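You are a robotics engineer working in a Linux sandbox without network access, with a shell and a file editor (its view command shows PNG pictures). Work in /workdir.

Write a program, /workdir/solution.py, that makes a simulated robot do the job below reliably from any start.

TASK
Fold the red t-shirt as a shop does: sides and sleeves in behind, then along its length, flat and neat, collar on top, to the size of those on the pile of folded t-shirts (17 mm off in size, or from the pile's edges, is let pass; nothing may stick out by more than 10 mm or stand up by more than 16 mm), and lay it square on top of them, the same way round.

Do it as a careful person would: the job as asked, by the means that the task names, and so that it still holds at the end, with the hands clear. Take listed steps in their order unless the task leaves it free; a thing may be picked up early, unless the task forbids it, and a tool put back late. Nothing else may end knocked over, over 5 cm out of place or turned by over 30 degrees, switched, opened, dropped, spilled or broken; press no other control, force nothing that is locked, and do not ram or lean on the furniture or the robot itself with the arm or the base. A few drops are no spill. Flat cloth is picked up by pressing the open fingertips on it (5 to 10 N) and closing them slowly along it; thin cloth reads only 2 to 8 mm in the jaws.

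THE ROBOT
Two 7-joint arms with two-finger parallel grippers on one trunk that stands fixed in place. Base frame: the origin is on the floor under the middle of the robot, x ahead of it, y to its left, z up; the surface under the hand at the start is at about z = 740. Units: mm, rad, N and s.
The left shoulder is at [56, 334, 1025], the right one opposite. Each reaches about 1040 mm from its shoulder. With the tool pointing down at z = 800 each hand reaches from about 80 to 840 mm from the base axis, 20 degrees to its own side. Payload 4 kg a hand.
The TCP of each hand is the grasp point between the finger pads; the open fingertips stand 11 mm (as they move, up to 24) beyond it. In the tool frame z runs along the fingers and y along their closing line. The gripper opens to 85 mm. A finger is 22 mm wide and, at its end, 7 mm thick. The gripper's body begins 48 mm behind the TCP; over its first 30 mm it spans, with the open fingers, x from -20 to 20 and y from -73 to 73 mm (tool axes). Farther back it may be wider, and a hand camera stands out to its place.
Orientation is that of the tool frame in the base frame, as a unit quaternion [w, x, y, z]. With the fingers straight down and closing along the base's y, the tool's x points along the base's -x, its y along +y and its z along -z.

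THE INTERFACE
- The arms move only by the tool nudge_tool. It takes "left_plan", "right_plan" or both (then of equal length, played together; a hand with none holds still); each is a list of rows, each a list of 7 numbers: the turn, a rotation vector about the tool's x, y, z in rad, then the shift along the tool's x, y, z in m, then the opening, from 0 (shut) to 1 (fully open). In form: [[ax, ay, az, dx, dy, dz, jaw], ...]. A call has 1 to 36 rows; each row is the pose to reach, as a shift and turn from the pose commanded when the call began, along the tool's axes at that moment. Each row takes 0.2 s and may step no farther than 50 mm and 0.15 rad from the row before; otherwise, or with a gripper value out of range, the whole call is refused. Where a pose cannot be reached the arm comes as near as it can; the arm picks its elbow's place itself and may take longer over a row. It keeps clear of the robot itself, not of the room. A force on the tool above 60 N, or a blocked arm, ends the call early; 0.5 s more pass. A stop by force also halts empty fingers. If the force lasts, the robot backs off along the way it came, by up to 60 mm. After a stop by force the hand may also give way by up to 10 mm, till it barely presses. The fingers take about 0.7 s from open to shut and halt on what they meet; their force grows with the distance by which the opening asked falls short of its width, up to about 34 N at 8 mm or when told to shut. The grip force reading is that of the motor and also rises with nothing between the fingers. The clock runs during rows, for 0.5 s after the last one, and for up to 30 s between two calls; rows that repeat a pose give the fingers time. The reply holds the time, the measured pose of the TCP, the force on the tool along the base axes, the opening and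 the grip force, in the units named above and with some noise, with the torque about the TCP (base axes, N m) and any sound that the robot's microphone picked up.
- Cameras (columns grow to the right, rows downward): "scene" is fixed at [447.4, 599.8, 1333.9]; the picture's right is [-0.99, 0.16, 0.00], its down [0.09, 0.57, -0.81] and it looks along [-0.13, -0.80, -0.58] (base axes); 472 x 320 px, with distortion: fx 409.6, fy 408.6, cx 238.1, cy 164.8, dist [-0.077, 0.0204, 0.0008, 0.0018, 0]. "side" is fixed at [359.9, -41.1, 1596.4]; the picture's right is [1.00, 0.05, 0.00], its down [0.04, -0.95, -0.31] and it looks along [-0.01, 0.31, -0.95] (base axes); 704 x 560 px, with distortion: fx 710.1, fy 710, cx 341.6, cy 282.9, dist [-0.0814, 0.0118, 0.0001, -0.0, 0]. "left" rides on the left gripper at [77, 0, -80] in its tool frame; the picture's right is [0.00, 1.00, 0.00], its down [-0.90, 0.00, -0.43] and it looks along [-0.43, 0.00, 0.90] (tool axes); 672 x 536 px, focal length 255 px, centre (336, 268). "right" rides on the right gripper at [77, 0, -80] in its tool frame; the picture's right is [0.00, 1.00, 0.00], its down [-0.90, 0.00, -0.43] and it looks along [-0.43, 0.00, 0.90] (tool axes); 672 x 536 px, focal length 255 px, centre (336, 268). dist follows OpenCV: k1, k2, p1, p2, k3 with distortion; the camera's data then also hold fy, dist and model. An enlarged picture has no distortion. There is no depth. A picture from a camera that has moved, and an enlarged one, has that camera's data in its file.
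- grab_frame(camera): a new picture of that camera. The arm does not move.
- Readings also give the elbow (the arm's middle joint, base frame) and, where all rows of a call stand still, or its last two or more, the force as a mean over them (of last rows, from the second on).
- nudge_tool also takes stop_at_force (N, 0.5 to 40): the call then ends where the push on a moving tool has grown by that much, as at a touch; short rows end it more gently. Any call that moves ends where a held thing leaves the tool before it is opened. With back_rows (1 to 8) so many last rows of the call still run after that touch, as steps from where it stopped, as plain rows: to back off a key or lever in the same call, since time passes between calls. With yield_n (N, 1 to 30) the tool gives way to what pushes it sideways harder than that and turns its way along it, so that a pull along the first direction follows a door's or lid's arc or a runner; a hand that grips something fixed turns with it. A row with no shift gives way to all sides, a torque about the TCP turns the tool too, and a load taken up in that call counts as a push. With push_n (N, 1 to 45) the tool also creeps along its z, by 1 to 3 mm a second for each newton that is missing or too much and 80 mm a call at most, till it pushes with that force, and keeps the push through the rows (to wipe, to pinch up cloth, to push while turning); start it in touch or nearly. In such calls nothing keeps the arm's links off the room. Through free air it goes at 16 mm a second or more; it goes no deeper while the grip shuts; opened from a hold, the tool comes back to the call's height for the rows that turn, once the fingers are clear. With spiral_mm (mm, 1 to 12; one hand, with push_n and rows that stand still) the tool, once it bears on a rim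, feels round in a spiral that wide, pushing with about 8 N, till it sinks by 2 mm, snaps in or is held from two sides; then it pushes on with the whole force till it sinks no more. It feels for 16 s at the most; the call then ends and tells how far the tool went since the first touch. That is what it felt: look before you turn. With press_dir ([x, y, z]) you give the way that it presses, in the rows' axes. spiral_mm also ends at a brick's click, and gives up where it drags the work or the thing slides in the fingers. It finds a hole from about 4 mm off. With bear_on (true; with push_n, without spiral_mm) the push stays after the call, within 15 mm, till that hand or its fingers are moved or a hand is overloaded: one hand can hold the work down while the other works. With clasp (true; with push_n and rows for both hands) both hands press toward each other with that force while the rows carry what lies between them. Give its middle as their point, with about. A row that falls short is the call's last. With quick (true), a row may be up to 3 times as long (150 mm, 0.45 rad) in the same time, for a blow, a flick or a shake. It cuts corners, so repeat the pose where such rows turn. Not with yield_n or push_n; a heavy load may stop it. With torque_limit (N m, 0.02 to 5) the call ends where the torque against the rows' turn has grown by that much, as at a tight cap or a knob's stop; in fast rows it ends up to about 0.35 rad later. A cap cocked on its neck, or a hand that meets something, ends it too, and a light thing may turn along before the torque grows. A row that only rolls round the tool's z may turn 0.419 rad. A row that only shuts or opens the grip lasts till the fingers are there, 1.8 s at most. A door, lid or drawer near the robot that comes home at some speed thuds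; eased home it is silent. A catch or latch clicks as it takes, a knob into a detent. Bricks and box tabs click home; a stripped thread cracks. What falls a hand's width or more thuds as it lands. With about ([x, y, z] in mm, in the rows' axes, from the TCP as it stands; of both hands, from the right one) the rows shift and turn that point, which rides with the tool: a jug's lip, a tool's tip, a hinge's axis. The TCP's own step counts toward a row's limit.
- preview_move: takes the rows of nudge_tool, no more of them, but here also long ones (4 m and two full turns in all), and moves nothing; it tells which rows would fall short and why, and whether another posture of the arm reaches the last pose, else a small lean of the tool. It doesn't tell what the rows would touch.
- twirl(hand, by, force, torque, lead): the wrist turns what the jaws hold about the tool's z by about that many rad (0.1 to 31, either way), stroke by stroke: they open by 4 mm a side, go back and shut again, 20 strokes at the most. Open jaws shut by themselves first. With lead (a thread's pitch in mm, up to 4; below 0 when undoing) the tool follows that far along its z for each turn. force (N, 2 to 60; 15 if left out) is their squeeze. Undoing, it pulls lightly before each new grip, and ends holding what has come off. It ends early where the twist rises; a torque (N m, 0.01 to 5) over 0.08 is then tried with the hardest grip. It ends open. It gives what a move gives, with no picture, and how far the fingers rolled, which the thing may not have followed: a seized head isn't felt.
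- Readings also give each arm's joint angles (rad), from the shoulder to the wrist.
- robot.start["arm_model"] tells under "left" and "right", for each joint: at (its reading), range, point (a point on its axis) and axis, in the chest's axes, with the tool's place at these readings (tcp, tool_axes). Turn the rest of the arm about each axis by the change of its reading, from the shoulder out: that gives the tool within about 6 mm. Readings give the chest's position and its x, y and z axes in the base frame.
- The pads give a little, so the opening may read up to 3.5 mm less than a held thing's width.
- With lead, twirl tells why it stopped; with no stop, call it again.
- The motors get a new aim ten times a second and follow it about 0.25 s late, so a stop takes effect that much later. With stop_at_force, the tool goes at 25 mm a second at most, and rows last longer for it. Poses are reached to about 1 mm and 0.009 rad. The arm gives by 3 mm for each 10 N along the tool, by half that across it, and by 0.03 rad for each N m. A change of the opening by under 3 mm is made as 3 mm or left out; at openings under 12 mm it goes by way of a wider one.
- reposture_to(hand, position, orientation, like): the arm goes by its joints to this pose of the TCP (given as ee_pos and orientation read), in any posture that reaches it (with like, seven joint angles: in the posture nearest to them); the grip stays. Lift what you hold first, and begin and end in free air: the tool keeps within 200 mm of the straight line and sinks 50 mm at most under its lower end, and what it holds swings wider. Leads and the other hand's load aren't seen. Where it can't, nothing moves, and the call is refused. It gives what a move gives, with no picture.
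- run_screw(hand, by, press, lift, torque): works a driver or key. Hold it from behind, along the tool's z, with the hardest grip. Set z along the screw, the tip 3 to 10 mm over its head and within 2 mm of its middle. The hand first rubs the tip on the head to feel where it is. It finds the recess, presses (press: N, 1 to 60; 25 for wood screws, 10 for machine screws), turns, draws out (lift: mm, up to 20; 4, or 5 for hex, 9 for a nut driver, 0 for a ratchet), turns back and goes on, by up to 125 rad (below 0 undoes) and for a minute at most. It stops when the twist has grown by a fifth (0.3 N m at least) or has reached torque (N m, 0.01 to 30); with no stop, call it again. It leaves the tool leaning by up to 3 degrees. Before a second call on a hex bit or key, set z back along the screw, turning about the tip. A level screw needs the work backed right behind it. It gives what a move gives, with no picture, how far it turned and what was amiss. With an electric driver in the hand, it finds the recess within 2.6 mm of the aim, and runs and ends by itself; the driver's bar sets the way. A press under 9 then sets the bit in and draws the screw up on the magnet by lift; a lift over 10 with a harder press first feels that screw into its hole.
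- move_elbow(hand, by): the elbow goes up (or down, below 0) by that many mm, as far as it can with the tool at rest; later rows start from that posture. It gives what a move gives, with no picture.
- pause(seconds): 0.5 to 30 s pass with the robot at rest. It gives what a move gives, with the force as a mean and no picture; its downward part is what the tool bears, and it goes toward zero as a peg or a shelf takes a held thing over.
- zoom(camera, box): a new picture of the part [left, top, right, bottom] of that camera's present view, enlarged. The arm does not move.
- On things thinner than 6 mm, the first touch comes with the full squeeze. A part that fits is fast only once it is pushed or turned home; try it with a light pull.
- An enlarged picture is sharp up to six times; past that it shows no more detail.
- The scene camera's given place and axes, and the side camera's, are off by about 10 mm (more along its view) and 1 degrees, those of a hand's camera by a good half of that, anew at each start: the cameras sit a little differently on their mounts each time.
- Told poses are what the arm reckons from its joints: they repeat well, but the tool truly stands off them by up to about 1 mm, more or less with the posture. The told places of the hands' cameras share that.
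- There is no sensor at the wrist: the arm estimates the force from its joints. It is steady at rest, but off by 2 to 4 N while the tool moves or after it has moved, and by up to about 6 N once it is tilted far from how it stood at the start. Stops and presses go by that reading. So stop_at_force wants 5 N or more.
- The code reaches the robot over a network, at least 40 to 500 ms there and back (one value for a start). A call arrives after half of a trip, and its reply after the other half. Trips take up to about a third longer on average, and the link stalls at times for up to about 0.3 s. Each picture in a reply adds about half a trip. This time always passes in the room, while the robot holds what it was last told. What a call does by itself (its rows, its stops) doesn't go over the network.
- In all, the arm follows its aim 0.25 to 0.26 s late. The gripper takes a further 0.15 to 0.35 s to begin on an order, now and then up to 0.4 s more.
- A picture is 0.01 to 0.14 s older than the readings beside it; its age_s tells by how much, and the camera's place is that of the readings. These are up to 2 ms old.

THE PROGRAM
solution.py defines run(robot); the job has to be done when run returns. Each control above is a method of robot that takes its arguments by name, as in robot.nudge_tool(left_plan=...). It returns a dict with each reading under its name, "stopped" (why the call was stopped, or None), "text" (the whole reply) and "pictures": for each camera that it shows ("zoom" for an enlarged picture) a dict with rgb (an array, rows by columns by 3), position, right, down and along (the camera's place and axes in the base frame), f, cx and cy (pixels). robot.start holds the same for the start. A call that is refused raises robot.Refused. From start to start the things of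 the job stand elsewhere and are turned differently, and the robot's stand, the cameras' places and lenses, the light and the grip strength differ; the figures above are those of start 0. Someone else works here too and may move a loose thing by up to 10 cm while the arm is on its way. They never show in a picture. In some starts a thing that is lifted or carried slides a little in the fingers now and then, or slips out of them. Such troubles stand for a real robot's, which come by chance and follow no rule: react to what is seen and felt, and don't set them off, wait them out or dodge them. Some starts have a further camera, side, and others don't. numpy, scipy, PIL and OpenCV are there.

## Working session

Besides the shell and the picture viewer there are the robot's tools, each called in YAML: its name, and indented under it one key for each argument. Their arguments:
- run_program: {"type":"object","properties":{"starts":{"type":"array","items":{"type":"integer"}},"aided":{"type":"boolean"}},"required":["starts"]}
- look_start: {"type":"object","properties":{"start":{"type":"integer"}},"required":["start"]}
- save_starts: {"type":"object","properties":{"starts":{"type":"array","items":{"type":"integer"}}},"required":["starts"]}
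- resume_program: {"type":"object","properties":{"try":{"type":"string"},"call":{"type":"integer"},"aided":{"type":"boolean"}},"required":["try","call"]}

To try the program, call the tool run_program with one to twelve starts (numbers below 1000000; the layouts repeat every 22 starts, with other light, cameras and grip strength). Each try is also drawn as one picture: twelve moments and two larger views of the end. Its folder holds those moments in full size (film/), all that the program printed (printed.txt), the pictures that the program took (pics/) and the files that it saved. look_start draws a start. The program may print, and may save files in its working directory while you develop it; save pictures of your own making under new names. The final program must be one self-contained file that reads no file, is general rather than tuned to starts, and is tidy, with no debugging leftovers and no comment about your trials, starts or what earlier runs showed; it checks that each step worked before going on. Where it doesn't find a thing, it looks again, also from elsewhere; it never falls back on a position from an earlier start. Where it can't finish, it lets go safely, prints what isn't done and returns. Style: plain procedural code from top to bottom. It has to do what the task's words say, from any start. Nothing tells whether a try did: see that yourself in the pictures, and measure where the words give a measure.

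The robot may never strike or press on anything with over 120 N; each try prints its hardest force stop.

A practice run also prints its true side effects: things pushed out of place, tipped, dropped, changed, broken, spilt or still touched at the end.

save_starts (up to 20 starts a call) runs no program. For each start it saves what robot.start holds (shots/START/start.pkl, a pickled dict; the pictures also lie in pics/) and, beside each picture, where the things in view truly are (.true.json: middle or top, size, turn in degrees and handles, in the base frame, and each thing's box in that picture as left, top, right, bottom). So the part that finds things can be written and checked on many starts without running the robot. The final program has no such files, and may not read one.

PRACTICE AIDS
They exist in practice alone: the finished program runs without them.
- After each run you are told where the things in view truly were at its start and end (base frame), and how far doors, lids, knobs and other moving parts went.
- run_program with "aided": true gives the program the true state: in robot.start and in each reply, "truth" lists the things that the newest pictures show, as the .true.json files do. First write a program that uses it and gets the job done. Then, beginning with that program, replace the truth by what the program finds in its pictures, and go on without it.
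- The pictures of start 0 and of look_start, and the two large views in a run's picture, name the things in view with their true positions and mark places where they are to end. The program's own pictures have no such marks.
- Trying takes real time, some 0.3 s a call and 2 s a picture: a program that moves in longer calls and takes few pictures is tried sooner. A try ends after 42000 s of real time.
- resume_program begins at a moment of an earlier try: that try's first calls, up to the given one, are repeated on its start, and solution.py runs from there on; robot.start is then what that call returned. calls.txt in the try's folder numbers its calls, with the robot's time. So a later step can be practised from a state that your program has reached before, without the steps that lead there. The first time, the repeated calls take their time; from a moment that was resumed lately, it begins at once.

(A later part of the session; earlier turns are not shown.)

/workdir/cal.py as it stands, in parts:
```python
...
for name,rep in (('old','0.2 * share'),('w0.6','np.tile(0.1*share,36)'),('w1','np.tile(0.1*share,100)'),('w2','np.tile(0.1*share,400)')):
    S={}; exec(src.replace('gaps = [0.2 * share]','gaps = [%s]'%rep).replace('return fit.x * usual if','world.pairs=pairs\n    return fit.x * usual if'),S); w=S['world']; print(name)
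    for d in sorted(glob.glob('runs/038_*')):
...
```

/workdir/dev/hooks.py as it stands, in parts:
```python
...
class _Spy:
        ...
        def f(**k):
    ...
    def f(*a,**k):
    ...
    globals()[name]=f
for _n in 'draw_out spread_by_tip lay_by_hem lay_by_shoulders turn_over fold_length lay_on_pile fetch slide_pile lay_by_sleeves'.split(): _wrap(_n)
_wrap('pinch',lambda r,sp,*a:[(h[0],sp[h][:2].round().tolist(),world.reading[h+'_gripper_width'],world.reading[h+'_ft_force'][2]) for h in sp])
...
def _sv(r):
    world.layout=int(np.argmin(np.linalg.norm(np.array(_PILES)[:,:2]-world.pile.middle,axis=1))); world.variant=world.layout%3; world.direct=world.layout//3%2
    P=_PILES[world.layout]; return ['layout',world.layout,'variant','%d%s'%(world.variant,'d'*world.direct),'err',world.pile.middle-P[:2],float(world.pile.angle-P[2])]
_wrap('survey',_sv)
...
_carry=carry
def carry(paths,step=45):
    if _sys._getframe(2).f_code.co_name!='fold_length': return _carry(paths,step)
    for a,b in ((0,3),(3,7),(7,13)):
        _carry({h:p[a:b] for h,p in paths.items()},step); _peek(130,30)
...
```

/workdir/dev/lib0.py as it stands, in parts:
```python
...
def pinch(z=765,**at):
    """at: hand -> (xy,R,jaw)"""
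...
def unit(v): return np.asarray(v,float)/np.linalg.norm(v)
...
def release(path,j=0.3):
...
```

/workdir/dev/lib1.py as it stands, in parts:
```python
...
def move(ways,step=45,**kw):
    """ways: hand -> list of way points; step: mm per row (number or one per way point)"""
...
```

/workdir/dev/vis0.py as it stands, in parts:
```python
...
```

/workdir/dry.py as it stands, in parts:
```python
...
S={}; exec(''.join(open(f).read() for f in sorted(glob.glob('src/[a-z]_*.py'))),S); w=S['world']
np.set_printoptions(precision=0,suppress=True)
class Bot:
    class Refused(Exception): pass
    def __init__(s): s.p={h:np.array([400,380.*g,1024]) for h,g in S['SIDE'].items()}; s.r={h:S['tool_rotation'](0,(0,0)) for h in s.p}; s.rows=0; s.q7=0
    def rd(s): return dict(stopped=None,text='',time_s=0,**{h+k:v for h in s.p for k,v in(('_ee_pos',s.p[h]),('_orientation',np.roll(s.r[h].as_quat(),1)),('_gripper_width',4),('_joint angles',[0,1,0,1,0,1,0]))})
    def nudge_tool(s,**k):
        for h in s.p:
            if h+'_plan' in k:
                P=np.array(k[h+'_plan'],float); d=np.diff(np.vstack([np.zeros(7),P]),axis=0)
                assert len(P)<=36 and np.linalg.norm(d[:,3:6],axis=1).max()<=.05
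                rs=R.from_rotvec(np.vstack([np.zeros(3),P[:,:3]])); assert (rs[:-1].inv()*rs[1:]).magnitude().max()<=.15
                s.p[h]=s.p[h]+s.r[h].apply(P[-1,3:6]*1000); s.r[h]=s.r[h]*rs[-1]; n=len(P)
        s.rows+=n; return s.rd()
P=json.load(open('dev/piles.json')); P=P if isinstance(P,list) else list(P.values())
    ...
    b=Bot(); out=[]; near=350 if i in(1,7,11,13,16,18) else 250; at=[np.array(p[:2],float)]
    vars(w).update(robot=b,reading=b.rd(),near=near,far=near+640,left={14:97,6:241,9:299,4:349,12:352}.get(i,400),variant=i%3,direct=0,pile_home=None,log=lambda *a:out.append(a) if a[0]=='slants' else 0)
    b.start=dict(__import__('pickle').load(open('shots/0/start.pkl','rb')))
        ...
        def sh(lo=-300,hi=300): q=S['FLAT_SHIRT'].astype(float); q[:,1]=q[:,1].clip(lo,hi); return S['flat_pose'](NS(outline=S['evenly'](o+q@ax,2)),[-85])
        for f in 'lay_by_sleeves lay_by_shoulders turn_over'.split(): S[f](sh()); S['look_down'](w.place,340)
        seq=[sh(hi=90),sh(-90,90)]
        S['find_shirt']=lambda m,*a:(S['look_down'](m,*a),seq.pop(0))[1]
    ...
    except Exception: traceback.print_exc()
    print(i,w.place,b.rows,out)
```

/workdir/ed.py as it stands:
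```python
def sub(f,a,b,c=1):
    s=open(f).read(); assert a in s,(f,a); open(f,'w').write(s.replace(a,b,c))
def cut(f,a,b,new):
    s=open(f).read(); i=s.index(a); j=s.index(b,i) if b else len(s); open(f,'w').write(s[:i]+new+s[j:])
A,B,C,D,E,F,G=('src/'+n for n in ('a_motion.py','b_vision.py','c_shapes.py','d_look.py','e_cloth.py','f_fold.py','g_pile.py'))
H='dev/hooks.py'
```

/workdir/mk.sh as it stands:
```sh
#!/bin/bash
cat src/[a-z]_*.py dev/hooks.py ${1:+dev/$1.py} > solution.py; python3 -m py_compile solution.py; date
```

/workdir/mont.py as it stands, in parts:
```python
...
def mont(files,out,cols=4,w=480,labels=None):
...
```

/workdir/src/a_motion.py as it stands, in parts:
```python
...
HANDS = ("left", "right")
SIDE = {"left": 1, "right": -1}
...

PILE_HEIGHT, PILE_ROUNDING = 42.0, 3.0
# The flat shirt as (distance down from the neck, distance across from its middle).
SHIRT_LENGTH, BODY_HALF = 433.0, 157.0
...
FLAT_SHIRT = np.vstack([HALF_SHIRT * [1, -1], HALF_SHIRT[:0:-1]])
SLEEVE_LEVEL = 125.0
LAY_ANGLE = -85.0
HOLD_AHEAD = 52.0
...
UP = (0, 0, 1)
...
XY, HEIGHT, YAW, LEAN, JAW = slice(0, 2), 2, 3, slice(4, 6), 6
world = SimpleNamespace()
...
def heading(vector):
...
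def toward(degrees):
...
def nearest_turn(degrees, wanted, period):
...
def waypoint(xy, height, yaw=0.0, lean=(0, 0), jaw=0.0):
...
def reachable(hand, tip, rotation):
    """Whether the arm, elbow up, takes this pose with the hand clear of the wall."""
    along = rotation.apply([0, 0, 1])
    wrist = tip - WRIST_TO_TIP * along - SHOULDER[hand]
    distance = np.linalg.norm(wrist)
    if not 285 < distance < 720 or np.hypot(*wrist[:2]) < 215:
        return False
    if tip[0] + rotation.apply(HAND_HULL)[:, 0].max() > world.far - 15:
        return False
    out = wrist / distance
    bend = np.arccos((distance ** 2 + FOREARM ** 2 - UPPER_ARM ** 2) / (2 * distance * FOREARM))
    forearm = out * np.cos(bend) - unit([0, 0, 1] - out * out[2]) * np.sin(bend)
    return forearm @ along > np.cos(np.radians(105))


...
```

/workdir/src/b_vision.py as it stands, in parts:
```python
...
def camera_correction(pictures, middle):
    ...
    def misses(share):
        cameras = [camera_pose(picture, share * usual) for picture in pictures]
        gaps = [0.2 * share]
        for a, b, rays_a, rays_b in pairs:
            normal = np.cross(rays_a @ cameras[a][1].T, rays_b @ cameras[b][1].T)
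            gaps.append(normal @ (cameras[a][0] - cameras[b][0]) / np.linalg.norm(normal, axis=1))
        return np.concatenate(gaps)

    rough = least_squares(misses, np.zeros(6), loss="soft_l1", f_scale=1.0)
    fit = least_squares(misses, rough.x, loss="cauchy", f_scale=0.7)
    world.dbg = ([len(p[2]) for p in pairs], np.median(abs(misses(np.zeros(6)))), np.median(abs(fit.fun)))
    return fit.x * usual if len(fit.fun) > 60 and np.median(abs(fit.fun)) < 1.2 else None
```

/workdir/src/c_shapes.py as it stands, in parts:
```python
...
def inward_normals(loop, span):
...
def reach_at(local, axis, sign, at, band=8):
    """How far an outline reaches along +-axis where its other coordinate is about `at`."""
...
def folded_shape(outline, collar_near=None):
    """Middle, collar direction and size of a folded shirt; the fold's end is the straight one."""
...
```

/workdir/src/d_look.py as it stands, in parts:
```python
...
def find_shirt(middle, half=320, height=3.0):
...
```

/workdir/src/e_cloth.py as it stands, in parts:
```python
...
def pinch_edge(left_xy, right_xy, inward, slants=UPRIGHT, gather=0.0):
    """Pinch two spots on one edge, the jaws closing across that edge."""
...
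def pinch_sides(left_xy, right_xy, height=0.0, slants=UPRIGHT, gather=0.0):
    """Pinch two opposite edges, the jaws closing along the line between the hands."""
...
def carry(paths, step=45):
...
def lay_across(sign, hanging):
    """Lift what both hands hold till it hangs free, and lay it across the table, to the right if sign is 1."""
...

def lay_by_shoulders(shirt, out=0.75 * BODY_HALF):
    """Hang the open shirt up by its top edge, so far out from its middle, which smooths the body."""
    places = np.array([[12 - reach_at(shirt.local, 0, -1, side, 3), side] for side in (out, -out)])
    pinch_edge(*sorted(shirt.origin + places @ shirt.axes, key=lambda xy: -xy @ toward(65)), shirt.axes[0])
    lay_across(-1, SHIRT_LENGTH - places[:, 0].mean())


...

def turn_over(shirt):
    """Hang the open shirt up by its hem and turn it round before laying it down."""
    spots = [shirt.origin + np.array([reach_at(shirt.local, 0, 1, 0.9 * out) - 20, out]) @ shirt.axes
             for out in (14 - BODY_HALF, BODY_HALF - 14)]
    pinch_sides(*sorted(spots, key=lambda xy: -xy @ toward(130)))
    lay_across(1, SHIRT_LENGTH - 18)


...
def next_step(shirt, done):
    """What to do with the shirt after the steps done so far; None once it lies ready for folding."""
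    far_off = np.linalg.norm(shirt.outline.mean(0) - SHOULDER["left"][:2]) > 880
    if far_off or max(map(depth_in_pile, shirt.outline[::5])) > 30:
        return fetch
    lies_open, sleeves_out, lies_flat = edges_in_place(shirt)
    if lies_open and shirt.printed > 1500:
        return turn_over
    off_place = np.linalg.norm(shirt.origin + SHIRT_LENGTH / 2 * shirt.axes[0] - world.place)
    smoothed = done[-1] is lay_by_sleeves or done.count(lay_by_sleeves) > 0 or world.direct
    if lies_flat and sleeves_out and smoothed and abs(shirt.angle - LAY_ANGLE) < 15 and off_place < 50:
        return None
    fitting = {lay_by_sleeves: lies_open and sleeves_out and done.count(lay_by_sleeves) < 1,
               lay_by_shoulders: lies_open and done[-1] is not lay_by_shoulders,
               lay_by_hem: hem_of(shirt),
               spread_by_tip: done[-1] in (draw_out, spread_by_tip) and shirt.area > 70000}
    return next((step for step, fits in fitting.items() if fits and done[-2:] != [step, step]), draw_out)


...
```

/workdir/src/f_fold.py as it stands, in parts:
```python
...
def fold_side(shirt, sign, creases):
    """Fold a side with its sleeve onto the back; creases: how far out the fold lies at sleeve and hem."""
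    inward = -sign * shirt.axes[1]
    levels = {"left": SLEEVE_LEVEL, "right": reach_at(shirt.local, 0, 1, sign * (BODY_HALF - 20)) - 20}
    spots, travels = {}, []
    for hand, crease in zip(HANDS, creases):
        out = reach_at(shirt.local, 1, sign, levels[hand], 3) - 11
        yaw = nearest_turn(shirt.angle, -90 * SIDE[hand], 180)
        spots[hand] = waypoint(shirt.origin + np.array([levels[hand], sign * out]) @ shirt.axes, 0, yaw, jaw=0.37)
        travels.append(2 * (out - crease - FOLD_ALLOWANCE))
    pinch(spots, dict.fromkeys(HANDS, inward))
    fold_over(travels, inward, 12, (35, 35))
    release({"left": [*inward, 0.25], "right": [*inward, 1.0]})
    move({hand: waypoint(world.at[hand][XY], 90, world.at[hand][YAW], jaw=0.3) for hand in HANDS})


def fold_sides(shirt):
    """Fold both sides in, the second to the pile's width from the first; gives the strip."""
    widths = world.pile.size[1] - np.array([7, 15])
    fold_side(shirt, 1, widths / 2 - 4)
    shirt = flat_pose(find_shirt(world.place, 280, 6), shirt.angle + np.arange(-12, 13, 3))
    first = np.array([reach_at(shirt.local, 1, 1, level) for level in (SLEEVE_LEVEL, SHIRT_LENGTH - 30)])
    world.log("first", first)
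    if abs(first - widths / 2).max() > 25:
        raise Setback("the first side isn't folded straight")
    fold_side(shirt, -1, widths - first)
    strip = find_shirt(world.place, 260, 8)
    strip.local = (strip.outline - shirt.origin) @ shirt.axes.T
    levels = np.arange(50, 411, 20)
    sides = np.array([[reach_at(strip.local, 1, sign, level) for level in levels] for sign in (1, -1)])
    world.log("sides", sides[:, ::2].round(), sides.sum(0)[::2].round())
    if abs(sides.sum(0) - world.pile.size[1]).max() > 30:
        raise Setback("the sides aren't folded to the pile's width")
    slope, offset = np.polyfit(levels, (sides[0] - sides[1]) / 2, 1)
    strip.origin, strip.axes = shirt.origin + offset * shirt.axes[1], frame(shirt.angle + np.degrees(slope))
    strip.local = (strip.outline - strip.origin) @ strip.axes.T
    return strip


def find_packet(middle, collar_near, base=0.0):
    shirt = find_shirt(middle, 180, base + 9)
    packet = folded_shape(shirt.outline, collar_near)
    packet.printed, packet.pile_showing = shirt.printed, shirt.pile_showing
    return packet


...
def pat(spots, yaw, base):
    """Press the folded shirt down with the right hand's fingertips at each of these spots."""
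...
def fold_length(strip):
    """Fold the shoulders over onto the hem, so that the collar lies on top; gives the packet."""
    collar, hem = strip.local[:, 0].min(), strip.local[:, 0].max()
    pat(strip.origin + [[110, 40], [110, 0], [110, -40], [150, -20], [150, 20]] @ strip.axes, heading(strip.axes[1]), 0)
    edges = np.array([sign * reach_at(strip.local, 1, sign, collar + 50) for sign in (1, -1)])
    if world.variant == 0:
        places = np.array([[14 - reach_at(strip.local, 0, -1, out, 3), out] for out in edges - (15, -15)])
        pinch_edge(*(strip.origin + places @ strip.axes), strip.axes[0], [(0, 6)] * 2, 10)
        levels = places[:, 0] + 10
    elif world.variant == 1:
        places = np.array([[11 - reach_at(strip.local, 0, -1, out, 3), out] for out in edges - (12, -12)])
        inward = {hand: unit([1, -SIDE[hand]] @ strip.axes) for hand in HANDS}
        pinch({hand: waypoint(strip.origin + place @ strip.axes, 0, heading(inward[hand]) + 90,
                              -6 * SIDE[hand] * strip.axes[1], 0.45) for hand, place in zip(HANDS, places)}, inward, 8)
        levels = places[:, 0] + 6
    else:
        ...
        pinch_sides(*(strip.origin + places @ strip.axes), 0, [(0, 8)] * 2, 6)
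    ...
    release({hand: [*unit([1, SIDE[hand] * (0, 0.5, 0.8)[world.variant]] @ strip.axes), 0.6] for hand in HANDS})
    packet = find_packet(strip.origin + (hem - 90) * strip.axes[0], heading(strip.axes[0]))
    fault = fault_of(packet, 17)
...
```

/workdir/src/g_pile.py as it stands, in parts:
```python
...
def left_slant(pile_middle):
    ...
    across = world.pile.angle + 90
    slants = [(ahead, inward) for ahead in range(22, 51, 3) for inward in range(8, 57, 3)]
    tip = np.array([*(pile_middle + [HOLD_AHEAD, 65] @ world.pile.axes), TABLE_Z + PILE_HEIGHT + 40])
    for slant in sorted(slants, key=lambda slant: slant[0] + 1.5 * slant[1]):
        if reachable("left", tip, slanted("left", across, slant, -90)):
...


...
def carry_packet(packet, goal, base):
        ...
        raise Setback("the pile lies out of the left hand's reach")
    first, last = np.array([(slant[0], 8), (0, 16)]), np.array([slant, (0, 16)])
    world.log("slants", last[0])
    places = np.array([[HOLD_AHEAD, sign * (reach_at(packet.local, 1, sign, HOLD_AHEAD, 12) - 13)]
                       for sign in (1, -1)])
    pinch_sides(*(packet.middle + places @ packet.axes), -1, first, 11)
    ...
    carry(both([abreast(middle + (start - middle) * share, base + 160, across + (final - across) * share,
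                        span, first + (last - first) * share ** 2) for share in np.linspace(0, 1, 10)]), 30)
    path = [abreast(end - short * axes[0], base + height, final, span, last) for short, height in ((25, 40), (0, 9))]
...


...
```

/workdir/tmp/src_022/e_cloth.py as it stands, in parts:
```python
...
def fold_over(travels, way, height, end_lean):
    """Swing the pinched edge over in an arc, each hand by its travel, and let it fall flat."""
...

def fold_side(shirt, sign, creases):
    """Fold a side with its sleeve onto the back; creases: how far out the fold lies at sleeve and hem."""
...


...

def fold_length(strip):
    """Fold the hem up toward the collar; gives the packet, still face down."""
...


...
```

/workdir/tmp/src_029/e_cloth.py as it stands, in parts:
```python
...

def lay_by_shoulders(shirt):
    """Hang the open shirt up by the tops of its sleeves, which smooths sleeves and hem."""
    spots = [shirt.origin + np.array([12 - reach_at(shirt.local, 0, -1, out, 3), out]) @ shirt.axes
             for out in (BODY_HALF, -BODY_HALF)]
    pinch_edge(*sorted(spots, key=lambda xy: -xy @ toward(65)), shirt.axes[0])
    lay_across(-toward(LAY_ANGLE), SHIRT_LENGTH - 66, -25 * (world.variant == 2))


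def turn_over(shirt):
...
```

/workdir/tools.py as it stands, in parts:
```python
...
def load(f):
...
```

```bash
cd /workdir && cat > tmp/e.py <<'EOF'
from ed import *
sub(B,'gaps = [0.2 * share]','gaps = []')
cut(B,'    rough = least_squares(','\n\n\n','''    def costs(share, scale):
        gaps = misses(share) / scale
        return np.append(share, scale * np.sign(gaps) * np.sqrt(np.log1p(gaps ** 2)))

    share = np.zeros(6)
    for scale in (4, 0.7):
        share = least_squares(costs, share, args=(scale,)).x
    gaps = abs(misses(share))
    world.dbg = ([len(p[2]) for p in pairs], np.median(gaps), *(share * usual)[3:])
    return share * usual if len(gaps) > 60 and np.median(gaps) < 1.2 else None''')
sub(A,'''    return forearm @ along > np.cos(np.radians(105))''','''    hinge = unit(np.cross(UP, out))
    return np.cross(forearm, along) @ hinge > 0.17 and forearm @ along > np.cos(np.radians(105))''')
sub(A,'"""Whether the arm, elbow up, takes this pose with the hand clear of the wall."""','"""Whether the arm takes this pose, elbow up and wrist bent down, with the hand clear of the wall."""')
sub(F,'''    move({hand: waypoint(world.at[hand][XY], 90, world.at[hand][YAW], jaw=0.3) for hand in HANDS})\n''','')
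sub(E,'''    smoothed = done[-1] is lay_by_sleeves or done.count(lay_by_sleeves) > 0 or world.direct\n''','')
sub(E,'sleeves_out and smoothed and','sleeves_out and')
cut(E,'    fitting = {lay_by_sleeves','               lay_by_hem:','''    fitting = {lay_by_shoulders: lies_open and done[-1] is not lay_by_shoulders,
''')
cut(E,'def lay_by_shoulders(','def turn_over','''def lay_by_shoulders(shirt):
    """Hang the open shirt up by its shoulders, which smooths the body and lets the sleeves drop."""
    places = np.array([[12 - reach_at(shirt.local, 0, -1, out, 3), out] for out in (SHOULDER_HOLD, -SHOULDER_HOLD)])
    pinch_edge(*sorted(shirt.origin + places @ shirt.axes, key=lambda xy: -xy @ toward(65)), shirt.axes[0])
    lay_across(-1, SHIRT_LENGTH - places[:, 0].mean())


''')
sub(A,'SLEEVE_LEVEL = 125.0','SLEEVE_LEVEL, SHOULDER_HOLD = 125.0, 135.0')
sub(H," lay_by_sleeves'","'")
sub(H,"'%d%s'%(world.variant,'d'*world.direct)","world.variant")
sub(H,"world.layout%3; world.direct=world.layout//3%2","world.layout%4")
sub(F,'''    shirt = find_shirt(middle, 180, base + 9)
    packet = folded_shape(shirt.outline, collar_near)''','''    shirt = find_shirt(middle, 180, base + 16)
    packet = folded_shape(shirt.outline - ROUNDING * inward_normals(shirt.outline, 4), collar_near)''')
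sub(A,'PILE_HEIGHT, PILE_ROUNDING = 42.0, 3.0','PILE_HEIGHT, ROUNDING = 42.0, 3.0')
sub(B,'PILE_ROUNDING','ROUNDING')
sub(F,'np.array([7, 15])','np.array([2, 8])')
cut(F,'def fold_length(strip):','    packet = find_packet(strip','''def pinch_end(strip, sign, level, diagonal, deep=0):
    """Pinch the corners of one end of the strip, all layers: the hem if sign is 1, else the shoulders."""
    edges = np.array([side * (reach_at(strip.local, 1, side, level) - (12 if diagonal else 15)) for side in (1, -1)])
    places = np.array([[sign * (reach_at(strip.local, 0, sign, out, 3) - (11 if diagonal else 14) - deep), out] for out in edges])
    inward = {hand: unit([-sign, -SIDE[hand] * diagonal] @ strip.axes) for hand in HANDS}
    pinch({hand: waypoint(strip.origin + place @ strip.axes, 0, nearest_turn(heading(inward[hand]) + 90, 0, 180),
                          -6 * SIDE[hand] * strip.axes[1], 0.45 + deep / 42) for hand, place in zip(HANDS, places)}, inward, 8 + deep)
    return np.array([(world.at[hand][XY] - strip.origin) @ strip.axes[0] for hand in HANDS])


def fold_length(strip):
    """Fold the shoulders over onto the hem, so that the collar lies on top; gives the packet."""
    collar, hem = strip.local[:, 0].min(), strip.local[:, 0].max()
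    way, diagonal = strip.axes[0], world.variant % 2
    pat(strip.origin + [[110, 45], [110, 0], [110, -45], [150, -25], [150, 25]] @ strip.axes, heading(strip.axes[1]), 0)
    sweep = lambda sign: {hand: [*unit([sign, SIDE[hand] * 0.5 * diagonal] @ strip.axes), 0.6] for hand in HANDS}
    if world.variant < 2:
        levels = pinch_end(strip, -1, collar + 50, diagonal) - collar
        world.log("levels", levels)
        fold_over(2 * (world.pile.size[0] - levels) - (0, 26)[diagonal], way, 20, (0, 25))
        release(sweep(1))
    else:
        levels = pinch_end(strip, 1, hem - 25, 0)
        fold_over(levels - collar - 56, -way, 20, (25, 0))
        release(dict.fromkeys(HANDS, [*-way, 0.6]))
        half = find_shirt(strip.origin + 110 * way, 180, 12)
        strip.local = (half.outline - strip.origin) @ strip.axes.T
        fold = reach_at(strip.local, 0, 1, 0, 40)
        levels = pinch_end(strip, -1, collar + 60, diagonal, 4)
        world.log("levels", levels - collar, fold - collar)
        paths = {}
        for hand, level, lean in zip(HANDS, levels, (0, 25)):
            start, radius = world.at[hand], fold - level
            paths[hand] = [waypoint(start[XY] + (radius * (1 - np.cos(np.pi * share)) + 25 * share) * way,
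                                    radius * np.sin(np.pi * share) + 14 * share, start[YAW], start[LEAN] - lean * share ** 0.5 * way)
                           for share in (*np.linspace(0, 1, 13)[1:], 1)]
        flip(paths)
        release(sweep(1))
''')
sub(F,'def fold_side(','def flip(paths):\n    carry(paths)\n\n\ndef fold_side(')
sub(F,'(hem - 90) * strip.axes[0]','(hem - 80) * strip.axes[0]')
sub(G,'range(22, 51, 3)','range(7, 51, 3)')
sub(G,'key=lambda slant: slant[0] + 1.5 * slant[1]','key=lambda slant: abs(slant[0] - 16) + 1.5 * slant[1]')
sub(G,'np.array([(slant[0], 8), (0, 16)])','np.array([(max(slant[0], 22), 8), (0, 16)])')
sub(G,'''    places = np.array([[HOLD_AHEAD, sign * (reach_at(packet.local, 1, sign, HOLD_AHEAD, 12) - 13)]
                       for sign in (1, -1)])''','''    ahead = min(HOLD_AHEAD, SHIRT_LENGTH - 1.5 * packet.size[0] - 45)
    places = np.array([[ahead, sign * (reach_at(packet.local, 1, sign, ahead, 12) - 10)] for sign in (1, -1)])''')
sub(H,"for a,b in ((0,3),(3,7),(7,13)):","if world.variant>1 and _sys._getframe(1).f_code.co_name!='flip': return _carry(paths,step)\n    for a,b in ((0,4),(4,8),(8,10),(10,13)):")
sub('dry.py','lay_by_sleeves ','')
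sub('dry.py','variant=i%3','variant=i%4')
sub('dry.py',"seq=[sh(hi=90),sh(-90,90)]","seq=[sh(hi=90),sh(-90,90),NS(outline=o+((sh(-90,90).outline-o)@ax.T).clip(None,230)@ax)]")
sub('dry.py',"        s.rows+=n;","""        import sys as _s; f=_s._getframe(); st=[]
        while f: st.append(f.f_code.co_name); f=f.f_back
        name=next((x for x in st if x in('look_down','pat','carry_packet','fold_length','fold_side','turn_over','lay_by_shoulders','slide_pile','fetch')),'-')
        for t in range(n):
            L=[line(h,*(old[h] if h+'_plan' not in k else (old[h][0]+old[h][1].apply(np.array(k[h+'_plan'][t][3:6])*1000),old[h][1]*R.from_rotvec(k[h+'_plan'][t][:3])))) for h in s.p]
            s.gap[name]=min(s.gap.get(name,999),int(np.linalg.norm(L[0][:,None]-L[1],axis=2).min()))
        s.rows+=n;""")
sub('dry.py',"    def nudge_tool(s,**k):\n","    def nudge_tool(s,**k):\n        old={h:(s.p[h],s.r[h]) for h in s.p}\n")
sub('dry.py',"s.q7=0","s.gap={}")
sub('dry.py',"class Bot:","""def line(h,p,r):
    a=r.apply([0,0,1]); W=p-310*a; O=S['SHOULDER'][h]; d=min(np.linalg.norm(W-O),734); o=(W-O)/np.linalg.norm(W-O); b=np.arccos(np.clip((d*d+314**2-421**2)/(2*d*314),-1,1))
    E=W-314*(o*np.cos(b)-S['unit']([0,0,1]-o*o[2])*np.sin(b)); return np.vstack([np.linspace(x,y,20) for x,y in((O,E),(E,W),(W,p-80*a))])
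class Bot:""")
sub('dry.py',"print(i,w.place,b.rows,out)","print(i,w.place,[o[1] if o and o[0]=='slants' else o for o in out],{k[:9]:v for k,v in b.gap.items() if v<165})")
EOF
PYTHONPATH=. python3 tmp/e.py && ./mk.sh && (for g in "0 1 2 3 4 5" "6 7 8 9 10" "11 12 13 14 15" "16 17 18 19 20 21"; do timeout 550 python3 dry.py $g > tmp/dry_${g%% *}.txt 2>&1 & done; wait; cat tmp/dry_{0,6,11,16}.txt | cut -c1-200 | tail -50); nproc
```

```text
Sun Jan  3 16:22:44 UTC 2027
0 [530 105] [array([16,  8]), None] {'look_down': 100, 'lay_by_sh': 93, 'turn_over': 109, 'fold_leng': 130, 'carry_pac': 159}
1 [585 105] [array([16, 53]), None] {'look_down': 106, 'lay_by_sh': 93, 'turn_over': 80, 'fold_leng': 116}
2 [530 105] [array([22,  8]), None] {'look_down': 100, 'lay_by_sh': 93, 'turn_over': 109, 'fold_leng': 130}
3 [530. 109.] [array([16,  8]), None] {'look_down': 100, 'lay_by_sh': 93, 'turn_over': 109, 'fold_leng': 132}
4 [530.  98.] [array([16, 47]), None] {'look_down': 101, 'lay_by_sh': 95, 'turn_over': 109, 'fold_leng': 130, 'carry_pac': 119}
5 [530 105] [array([31,  8]), None] {'look_down': 100, 'lay_by_sh': 93, 'turn_over': 109, 'fold_leng': 132}
6 [530. -10.] [array([16, 41]), None] {'look_down': 133, 'lay_by_sh': 127, 'turn_over': 109, 'fold_leng': 135}
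7 [585. 134.] [array([28,  8]), None] {'look_down': 109, 'lay_by_sh': 93, 'turn_over': 89, 'fold_leng': 121}
8 [530 105] [array([16,  8]), None] {'look_down': 100, 'lay_by_sh': 93, 'turn_over': 109, 'fold_leng': 130, 'carry_pac': 103}
9 [530.  48.] [array([49, 23]), None] {'look_down': 113, 'lay_by_sh': 110, 'turn_over': 111, 'fold_leng': 134}
10 [530 105] [array([16, 20]), None] {'look_down': 100, 'lay_by_sh': 93, 'turn_over': 109, 'fold_leng': 130}
11 [585 105] [array([16, 38]), None] {'look_down': 106, 'lay_by_sh': 93, 'turn_over': 80, 'fold_leng': 112}
12 [530. 100.] [array([16, 17]), None] {'look_down': 102, 'lay_by_sh': 95, 'turn_over': 109, 'fold_leng': 130, 'carry_pac': 75}
13 [585 105] [array([34,  8]), None] {'look_down': 106, 'lay_by_sh': 93, 'turn_over': 80, 'fold_leng': 116}
14 [ 530. -154.] [array([16,  8]), ('slide', 320), array([49, 20]), None, ('slide', -320)] {'lay_by_sh': 159, 'turn_over': 102, 'fold_leng': 141}
15 [530 105] [array([16, 23]), None] {'look_down': 100, 'lay_by_sh': 93, 'turn_over': 109, 'fold_leng': 132}
16 [585 105] [array([34, 29]), None] {'look_down': 106, 'lay_by_sh': 93, 'turn_over': 80, 'fold_leng': 115}
17 [530 105] [array([25, 20]), None] {'look_down': 100, 'lay_by_sh': 93, 'turn_over': 109, 'fold_leng': 132}
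18 [585 105] [array([16, 41]), None] {'look_down': 106, 'lay_by_sh': 93, 'turn_over': 80, 'fold_leng': 111}
19 [530 105] [array([16, 38]), None] {'look_down': 100, 'lay_by_sh': 93, 'turn_over': 109, 'fold_leng': 132}
20 [530 105] [array([37, 11]), None] {'look_down': 100, 'lay_by_sh': 93, 'turn_over': 109, 'fold_leng': 130}
21 [530 105] [array([16, 17]), None] {'look_down': 100, 'lay_by_sh': 93, 'turn_over': 109, 'fold_leng': 132}
2
```

```bash
cd /workdir && python3 - <<'EOF'
s=open('dry.py').read()
s=s.replace("s.gap[name]=min(s.gap.get(name,999),int(np.linalg.norm(L[0][:,None]-L[1],axis=2).min()))","Dm=np.linalg.norm(L[0][:,None]-L[1],axis=2); ij=np.unravel_index(Dm.argmin(),Dm.shape); s.gap[name]=min(s.gap.get(name,(999,)),(int(Dm.min()),int(ij[0]),int(ij[1]),L[0][-1].astype(int).tolist(),L[1][-1].astype(int).tolist()))").replace("if v<165","if v[0]<135")
open('dry.py','w').write(s)
EOF
python3 dry.py 4 8 12 11 | sed 's/, /,/g'
```

```text
4 [530.  98.] [array([16,47]),None] {'look_down': (101,13,39,[647,349,923],[364,290,933]),'lay_by_sh': (95,13,39,[647,339,908],[360,293,912]),'turn_over': (109,39,23,[404,-111,899],[689,-86,899]),'fold_leng': (130,28,39,[599,284,898],[428,268,898]),'carry_pac': (119,39,10,[395,-462,1007],[534,-672,1041])}
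8 [530 105] [array([16, 8]),None] {'look_down': (100,13,39,[647,357,923],[364,296,933]),'lay_by_sh': (93,12,39,[647,347,908],[360,299,912]),'turn_over': (109,39,23,[404,-103,899],[689,-78,898]),'fold_leng': (130,28,39,[599,291,898],[428,276,898]),'carry_pac': (103,39,11,[238,-296,1040],[321,-468,1041])}
11 [585 105] [array([16,38]),None] {'look_down': (106,15,39,[702,357,923],[414,290,933]),'lay_by_sh': (93,14,39,[702,347,908],[409,294,912]),'turn_over': (80,39,24,[459,-103,899],[737,-81,898]),'fold_leng': (112,27,39,[658,288,898],[479,269,898])}
12 [530. 100.] [array([16,17]),None] {'look_down': (102,13,39,[647,352,923],[364,291,933]),'lay_by_sh': (95,12,39,[647,342,908],[359,294,912]),'turn_over': (109,39,23,[404,-108,899],[689,-83,899]),'fold_leng': (130,28,39,[599,287,898],[428,271,898]),'carry_pac': (75,39,11,[297,-394,1032],[435,-568,1041])}
```

```bash
cd /workdir && cat > tmp/e.py <<'EOF'
from ed import *
sub(G,"first, last = np.array([(max(slant[0], 22), 8), (0, 16)]), np.array([slant, (0, 16)])",
 "first, over, last = np.array([[left, (0, 16)] for left in ((max(slant[0], 22), 8), (slant[0] - 18, slant[1]), slant)])")
sub(G,"first + (last - first) * share ** 2)","first + (over - first) * share ** 2)")
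sub(E,"    pinch_sides(*sorted(spots, key=lambda xy: -xy @ toward(130)))","""    spots.sort(key=lambda xy: -xy @ toward(130))
    pinch_sides(*spots, 0, [(18 * SIDE[hand] * unit(spots[0] - spots[1])[0], 0) for hand in HANDS])""")
EOF
PYTHONPATH=. python3 tmp/e.py && ./mk.sh && (python3 dry.py 4 8 12 11 1 > tmp/d1 & python3 dry.py 9 14 6 20 0 > tmp/d2; wait; cat tmp/d1 tmp/d2) | sed "s/, /,/g; s/'look_down[^)]*),//; s/'lay_by_sh[^)]*),//"
```

```text
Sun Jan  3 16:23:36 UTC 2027
1 [585 105] [array([16,53]),None] {'fold_leng': (116,26,39,[657,292,898],[477,272,897])}
4 [530.  98.] [array([16,47]),None] {'fold_leng': (130,28,39,[599,284,898],[428,268,898])}
8 [530 105] [array([16, 8]),None] {'fold_leng': (130,28,39,[599,291,898],[428,276,898])}
11 [585 105] [array([16,38]),None] {'fold_leng': (112,27,39,[658,288,898],[479,269,898])}
12 [530. 100.] [array([16,17]),None] {'fold_leng': (130,28,39,[599,287,898],[428,271,898])}
0 [530 105] [array([16, 8]),None] {'fold_leng': (130,28,39,[599,291,898],[428,276,898])}
6 [530. -10.] [array([16,41]),None] {'lay_by_sh': (127,13,37,[647,231,908],[372,207,908])}
9 [530.  48.] [array([49,23]),None] {'fold_leng': (134,28,39,[602,235,898],[425,218,898])}
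14 [ 530. -154.] [array([16, 8]),('slide',320),array([49,20]),None,('slide',-320)] {}
20 [530 105] [array([37,11]),None] {'fold_leng': (130,28,39,[599,291,898],[428,276,898])}
```

run_program:
  starts: [330,92,96,89,97,101,90,94,98,91,95,99]
  aided: true

```text
start 330: the program ran to its end; ended at 314 s after 99 calls; force stops 0; side effects: none; picture: runs/039_start330/film.png
truly, at the start (base frame, mm): red t-shirt middle [438.0, 69.0, 762.0], its own corners (two of the hem, then the upper outer ends) [[389.0, 51.0, 745.0], [405.0, 64.0, 742.0], [487.0, 21.0, 741.0], [338.0, 127.0, 741.0]], the middle of its top edge [475.0, 123.0, 742.0], 23% lying open; folded teal t-shirt middle [531.0, -301.0, 771.0], turned -65.0 degrees; folded yellow t-shirt middle [538.0, -295.0, 750.0], turned -68.0 degrees
truly, at the end (base frame, mm): red t-shirt middle [517.0, -311.0, 792.0], its own corners (two of the hem, then the upper outer ends) [[565.0, -243.0, 791.0], [601.0, -313.0, 789.0], [575.0, -373.0, 791.0], [485.0, -211.0, 779.0]], the middle of its top edge [617.0, -258.0, 783.0], 31% lying open; folded teal t-shirt middle [531.0, -301.0, 771.0], turned -65.0 degrees; folded yellow t-shirt middle [538.0, -295.0, 750.0], turned -68.0 degrees

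start 92: the program ran to its end; ended at 330 s after 93 calls; force stops 0; side effects: none; picture: runs/039_start92/film.png
truly, at the start (base frame, mm): red t-shirt middle [546.0, -129.0, 762.0], its own corners (two of the hem, then the upper outer ends) [[499.0, -152.0, 745.0], [514.0, -137.0, 742.0], [600.0, -171.0, 741.0], [440.0, -82.0, 741.0]], the middle of its top edge [577.0, -72.0, 742.0], 22% lying open; folded teal t-shirt middle [576.0, -537.0, 771.0], turned -63.0 degrees; folded yellow t-shirt middle [582.0, -533.0, 750.0], turned -65.0 degrees
truly, at the end (base frame, mm): red t-shirt middle [544.0, 104.0, 747.0], its own corners (two of the hem, then the upper outer ends) [[759.0, -50.0, 745.0], [481.0, -139.0, 760.0], [308.0, 143.0, 742.0], [667.0, 195.0, 741.0]], the middle of its top edge [499.0, 245.0, 749.0], 81% lying open

start 96: the program ran to its end; ended at 290 s after 94 calls; force stops 0; side effects: none; picture: runs/039_start96/film.png
truly, at the start (base frame, mm): red t-shirt middle [477.0, -17.0, 762.0], its own corners (two of the hem, then the upper outer ends) [[427.0, -3.0, 745.0], [448.0, -2.0, 742.0], [489.0, -84.0, 741.0], [430.0, 88.0, 741.0]], the middle of its top edge [539.0, 4.0, 742.0], 23% lying open; folded teal t-shirt middle [386.0, -342.0, 771.0], turned -73.0 degrees; folded yellow t-shirt middle [395.0, -331.0, 750.0], turned -76.0 degrees
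truly, at the end (base frame, mm): red t-shirt middle [375.0, 151.0, 751.0], its own corners (two of the hem, then the upper outer ends) [[320.0, -87.0, 746.0], [508.0, 106.0, 753.0], [380.0, 364.0, 742.0], [365.0, 6.0, 754.0]], the middle of its top edge [298.0, 243.0, 742.0], 41% lying open

start 89: the program ran to its end; ended at 268 s after 93 calls; force stops 0; side effects: none; picture: runs/039_start89/film.png
truly, at the start (base frame, mm): red t-shirt middle [601.0, -105.0, 762.0], its own corners (two of the hem, then the upper outer ends) [[549.0, -112.0, 745.0], [567.0, -103.0, 742.0], [639.0, -161.0, 741.0], [515.0, -28.0, 741.0]], the middle of its top edge [648.0, -60.0, 742.0], 23% lying open; folded teal t-shirt middle [638.0, -524.0, 771.0], turned -69.0 degrees
truly, at the end (base frame, mm): red t-shirt middle [589.0, -538.0, 797.0], its own corners (two of the hem, then the upper outer ends) [[573.0, -519.0, 791.0], [709.0, -588.0, 796.0], [639.0, -580.0, 791.0], [496.0, -497.0, 775.0]], the middle of its top edge [609.0, -500.0, 783.0], 26% lying open; folded teal t-shirt middle [638.0, -524.0, 771.0], turned -69.0 degrees; folded yellow t-shirt middle [646.0, -516.0, 750.0], turned -71.0 degrees

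start 97: the program ran to its end; ended at 247 s after 89 calls; force stops 0; side effects: none; picture: runs/039_start97/film.png
truly, at the start (base frame, mm): red t-shirt middle [454.0, -148.0, 762.0], its own corners (two of the hem, then the upper outer ends) [[404.0, -133.0, 745.0], [425.0, -133.0, 742.0], [465.0, -215.0, 741.0], [408.0, -42.0, 741.0]], the middle of its top edge [516.0, -127.0, 742.0], 23% lying open; folded teal t-shirt middle [580.0, -483.0, 771.0], turned -110.0 degrees; folded yellow t-shirt middle [589.0, -480.0, 750.0], turned -112.0 degrees
truly, at the end (base frame, mm): red t-shirt middle [533.0, -450.0, 779.0], its own corners (two of the hem, then the upper outer ends) [[497.0, -345.0, 754.0], [470.0, -442.0, 761.0], [570.0, -551.0, 786.0], [557.0, -400.0, 783.0]], the middle of its top edge [682.0, -523.0, 783.0], 43% lying open; folded teal t-shirt middle [580.0, -483.0, 771.0], turned -110.0 degrees; folded yellow t-shirt middle [589.0, -480.0, 750.0], turned -112.0 degrees

start 101: the program ran to its end; ended at 289 s after 93 calls; force stops 0; side effects: none; picture: runs/039_start101/film.png
truly, at the start (base frame, mm): red t-shirt middle [618.0, -124.0, 762.0], its own corners (two of the hem, then the upper outer ends) [[566.0, -124.0, 745.0], [586.0, -117.0, 742.0], [648.0, -186.0, 741.0], [545.0, -35.0, 741.0]], the middle of its top edge [672.0, -87.0, 742.0], 23% lying open; folded teal t-shirt middle [545.0, -408.0, 771.0], turned -113.0 degrees; folded yellow t-shirt middle [554.0, -404.0, 750.0], turned -116.0 degrees
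truly, at the end (base frame, mm): red t-shirt middle [513.0, -404.0, 795.0], its own corners (two of the hem, then the upper outer ends) [[451.0, -335.0, 746.0], [576.0, -484.0, 783.0], [506.0, -419.0, 782.0], [529.0, -276.0, 741.0]], the middle of its top edge [622.0, -442.0, 787.0], 32% lying open; folded teal t-shirt middle [545.0, -409.0, 771.0], turned -113.0 degrees; folded yellow t-shirt middle [554.0, -404.0, 750.0], turned -116.0 degrees

start 90: the program ran to its end; ended at 264 s after 91 calls; force stops 0; side effects: none; picture: runs/039_start90/film.png
truly, at the start (base frame, mm): red t-shirt middle [540.0, 146.0, 762.0], its own corners (two of the hem, then the upper outer ends) [[490.0, 131.0, 745.0], [507.0, 142.0, 742.0], [586.0, 95.0, 741.0], [443.0, 209.0, 741.0]], the middle of its top edge [580.0, 197.0, 742.0], 23% lying open; folded teal t-shirt middle [588.0, -322.0, 771.0], turned -92.0 degrees; folded yellow t-shirt middle [598.0, -321.0, 750.0], turned -95.0 degrees
truly, at the end (base frame, mm): red t-shirt middle [555.0, -337.0, 799.0], its own corners (two of the hem, then the upper outer ends) [[432.0, -347.0, 764.0], [655.0, -399.0, 783.0], [561.0, -378.0, 817.0], [517.0, -221.0, 747.0]], the middle of its top edge [654.0, -330.0, 783.0], 29% lying open; folded teal t-shirt middle [588.0, -322.0, 771.0], turned -92.0 degrees; folded yellow t-shirt middle [598.0, -321.0, 750.0], turned -95.0 degrees

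start 94: the program ran to its end; ended at 267 s after 95 calls; force stops 0; side effects: none; picture: runs/039_start94/film.png
truly, at the start (base frame, mm): red t-shirt middle [564.0, -197.0, 762.0], its own corners (two of the hem, then the upper outer ends) [[512.0, -196.0, 745.0], [532.0, -190.0, 742.0], [593.0, -259.0, 741.0], [491.0, -107.0, 741.0]], the middle of its top edge [618.0, -160.0, 742.0], 23% lying open; folded teal t-shirt middle [529.0, -536.0, 771.0], turned -76.0 degrees; folded yellow t-shirt middle [539.0, -524.0, 750.0], turned -79.0 degrees
truly, at the end (base frame, mm): red t-shirt middle [463.0, -562.0, 788.0], its own corners (two of the hem, then the upper outer ends) [[466.0, -449.0, 751.0], [398.0, -517.0, 744.0], [436.0, -659.0, 741.0], [351.0, -579.0, 754.0]], the middle of its top edge [558.0, -620.0, 809.0], 27% lying open; folded teal t-shirt middle [529.0, -536.0, 771.0], turned -76.0 degrees; folded yellow t-shirt middle [539.0, -524.0, 750.0], turned -79.0 degrees

start 98: the program ran to its end; ended at 285 s after 104 calls; force stops 0; side effects: none; picture: runs/039_start98/film.png
truly, at the start (base frame, mm): red t-shirt middle [552.0, -36.0, 762.0], its own corners (two of the hem, then the upper outer ends) [[507.0, -63.0, 745.0], [520.0, -48.0, 742.0], [609.0, -73.0, 741.0], [442.0, 1.0, 741.0]], the middle of its top edge [577.0, 24.0, 742.0], 23% lying open; folded teal t-shirt middle [449.0, -464.0, 771.0], turned -89.0 degrees; folded yellow t-shirt middle [459.0, -460.0, 750.0], turned -91.0 degrees
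truly, at the end (base frame, mm): red t-shirt middle [429.0, -464.0, 792.0], its own corners (two of the hem, then the upper outer ends) [[534.0, -415.0, 783.0], [557.0, -507.0, 799.0], [418.0, -525.0, 791.0], [421.0, -395.0, 799.0]], the middle of its top edge [513.0, -460.0, 792.0], 27% lying open; folded teal t-shirt middle [449.0, -464.0, 771.0], turned -89.0 degrees; folded yellow t-shirt middle [459.0, -460.0, 750.0], turned -91.0 degrees

start 91: the program ran to its end; ended at 368 s after 127 calls; force stops 0; side effects: none; picture: runs/039_start91/film.png
truly, at the start (base frame, mm): red t-shirt middle [553.0, 156.0, 762.0], its own corners (two of the hem, then the upper outer ends) [[501.0, 147.0, 745.0], [520.0, 157.0, 742.0], [593.0, 101.0, 741.0], [464.0, 231.0, 741.0]], the middle of its top edge [599.0, 203.0, 742.0], 23% lying open; folded teal t-shirt middle [441.0, -292.0, 771.0], turned -108.0 degrees; folded yellow t-shirt middle [451.0, -291.0, 750.0], turned -110.0 degrees
truly, at the end (base frame, mm): red t-shirt middle [399.0, -238.0, 785.0], its own corners (two of the hem, then the upper outer ends) [[440.0, -176.0, 746.0], [408.0, -93.0, 744.0], [401.0, -296.0, 784.0], [353.0, -268.0, 804.0]], the middle of its top edge [381.0, -373.0, 807.0], 30% lying open; folded teal t-shirt middle [441.0, -292.0, 771.0], turned -107.0 degrees; folded yellow t-shirt middle [451.0, -291.0, 750.0], turned -110.0 degrees

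start 95: the program ran to its end; ended at 284 s after 93 calls; force stops 0; side effects: none; picture: runs/039_start95/film.png
truly, at the start (base frame, mm): red t-shirt middle [580.0, 66.0, 762.0], its own corners (two of the hem, then the upper outer ends) [[528.0, 61.0, 745.0], [547.0, 69.0, 742.0], [615.0, 8.0, 741.0], [498.0, 147.0, 741.0]], the middle of its top edge [630.0, 109.0, 742.0], 23% lying open; folded teal t-shirt middle [638.0, -275.0, 771.0], turned -114.0 degrees; folded yellow t-shirt middle [647.0, -270.0, 750.0], turned -117.0 degrees
truly, at the end (base frame, mm): red t-shirt middle [611.0, -228.0, 792.0], its own corners (two of the hem, then the upper outer ends) [[684.0, -195.0, 821.0], [689.0, -337.0, 808.0], [520.0, -205.0, 741.0], [651.0, -198.0, 783.0]], the middle of its top edge [660.0, -148.0, 796.0], 30% lying open; folded teal t-shirt middle [638.0, -275.0, 771.0], turned -114.0 degrees; folded yellow t-shirt middle [647.0, -270.0, 750.0], turned -117.0 degrees

start 99: the program ran to its end; ended at 279 s after 94 calls; force stops 0; side effects: none; picture: runs/039_start99/film.png
truly, at the start (base frame, mm): red t-shirt middle [625.0, -94.0, 762.0], its own corners (two of the hem, then the upper outer ends) [[574.0, -109.0, 745.0], [592.0, -97.0, 742.0], [670.0, -145.0, 741.0], [529.0, -29.0, 741.0]], the middle of its top edge [666.0, -44.0, 742.0], 23% lying open
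truly, at the end (base frame, mm): red t-shirt middle [621.0, -440.0, 789.0], its own corners (two of the hem, then the upper outer ends) [[520.0, -471.0, 742.0], [730.0, -479.0, 783.0], [637.0, -425.0, 814.0], [528.0, -306.0, 755.0]], the middle of its top edge [603.0, -328.0, 785.0], 29% lying open; folded teal t-shirt middle [679.0, -426.0, 771.0], turned -57.0 degrees; folded yellow t-shirt middle [684.0, -411.0, 750.0], turned -70.0 degrees
```

```bash
cd /workdir && python3 sm.py '039_*' 70
cat > lf.py <<'EOF'
# lf.py cols w GLOB... : all zooms from the strip to the first packet, plus the last packet
from tools import *
import re
fs=[];lab=[]
for g in sys.argv[3:]:
  for d in sorted(glob.glob('runs/'+g)):
    t=open(d+'/printed.txt').read(); W=sorted(pickle.load(open(d+'/world.pkl','rb')))
    F=dict(zip(W,sorted(glob.glob(d+'/pics/*zoom.png'),key=lambda s:int(re.findall(r'\d+',s)[-1]))[-len(W):]))
    a=re.findall(r'\[(\d+) [^\]]*\] sides',t); p=[int(x) for x in re.findall(r'\[(\d+) [^\]]*\]\s+find_packet',t)]
    if not a or not p: continue
    n=int(sys.argv[1]); cs=[c for c in W if int(a[-1])<=c<=p[0]]; cs=cs[-(n-1):]+[p[-1]]
    for c in cs: fs.append(F[c]); lab.append('%s:%d'%(d.split('start')[1],c))
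mont(fs,'tmp/m.jpg',int(sys.argv[1]),int(sys.argv[2]),lab)
EOF
python3 lf.py 7 280 039_start{330,92,96,89,97,101}; cp tmp/m.jpg tmp/m1.jpg; python3 lf.py 7 280 039_start{90,94,98,91,95,99}
```

```text
89: L1 v1 D18 H31 s40 first53[84,88] strip59 85+133..80+119 <levels [31,45]> P74[255,230]^777 <FAULT it measures [255. 230.] mm,the pile [236. 194.]> P78[256,230]^777 <slants [16,50]> P85[194,244]^841 vs[-158,-117][60,122]12 <Not right yet: it came apart on the way to the pile>
90: L2 v2 D18 H30 first45[89,98] strip51 86+102..90+98 <levels [45,41] 220> P72[227,204]^785 P76[226,202]^785 <slants [22,8]> P83[232,236]^843 vs[-141,-117][89,119]0 <Not right yet: it came apart on the way to the pile>
91: L3 v3 D20 H32 s41 H48 s57 H64 first79[82,88] strip85 76+108..79+98 <levels [36,35] 218> P106[235,237]^813 <FAULT its front isn't on top> P110[241,231]^813 <slants [16,8]> P119[243,259]^836 vs[-149,-110][50,181]-20 <Not right yet: it came apart on the way to the pile>
92: L4 v0 D20 T34 T40 D46 T59 H67 X76 s86 <RuntimeError: dev cut>
94: L6 v2 D20 H33 first48[102,103] strip54 102+93..94+85 <levels [57,46] 230> P75[258,213]^795 <FAULT its front isn't on top> P79[259,213]^795 <slants [16,41]> P87[207,244]^829 vs[-166,-118][60,117]9 <Not right yet: it came apart on the way to the pile>
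95: L7 v3 D20 H32 first47[90,95] strip53 81+105..83+97 <levels [44,46] 219> P74[177,196]^805 <FAULT it measures [178. 196.] mm,the pile [228. 188.]> P78[177,196]^805 <slants [28,8]> P85[245,220]^825 vs[-165,-87][79,133]-1 <Not right yet: it came apart on the way to the pile>
96: L8 v0 D18 T30 D36 T48 T54 D61 !left <stopped in row 17 (right hand): the held thing left > D81 <RuntimeError: dev cut>
97: L9 v1 D20 H32 first47[85,87] strip53 85+104..78+104 <levels [33,43]> P68[199,205]^801 <FAULT it measures [200. 206.] mm,the pile [228. 188.]> P72[199,206]^801 <slants [49,23]> P81[333,222]^818 vs[-181,-116][122,141]-15 <Not right yet: it came apart on the way to the pile>
98: L10 v2 D20 H33 first48[89,96] strip54 80+107..89+100 <levels [48,49] 221> P75[229,193]^776 P79[230,193]^776 <slants [16,20]> P86[220,197]^818 vs[-112,-103][109,97]1 P92[226,196]^811 vs[-114,-101][112,97]1 <relief 22347 20 28> <The red shirt lies folded on the pile.>
99: L11 v3 D18 H31 first44[87,87] strip50 88+108..79+107 <levels [46,42] 224> P73[232,267]^807 <FAULT its front isn't on top> P77[237,265]^807 <slants [16,38]> P86[219,299]^830 vs[-152,-142][72,151]3 <Not right yet: it came apart on the way to the pile>
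101: L13 v1 D20 T32 H38 first53[95,94] strip59 92+99..84+99 <levels [37,32]> P74[237,203]^774 P78[237,202]^774 <slants [34,8]> P85[241,228]^828 vs[-131,-112][111,115]0 <Not right yet: it came apart on the way to the pile>
330: L0 v0 D20 H33 first48[94,94] strip54 89+100..83+96 <levels [36,38]> P69[238,201]^779 P73[238,201]^779 <slants [16,8]> P81[231,217]^816 vs[-120,-111][110,111]4 P87[237,216]^813 vs[-123,-109][116,110]3 <relief 20140 24 30> <Not right yet: it doesn't lie square on the pile>
```

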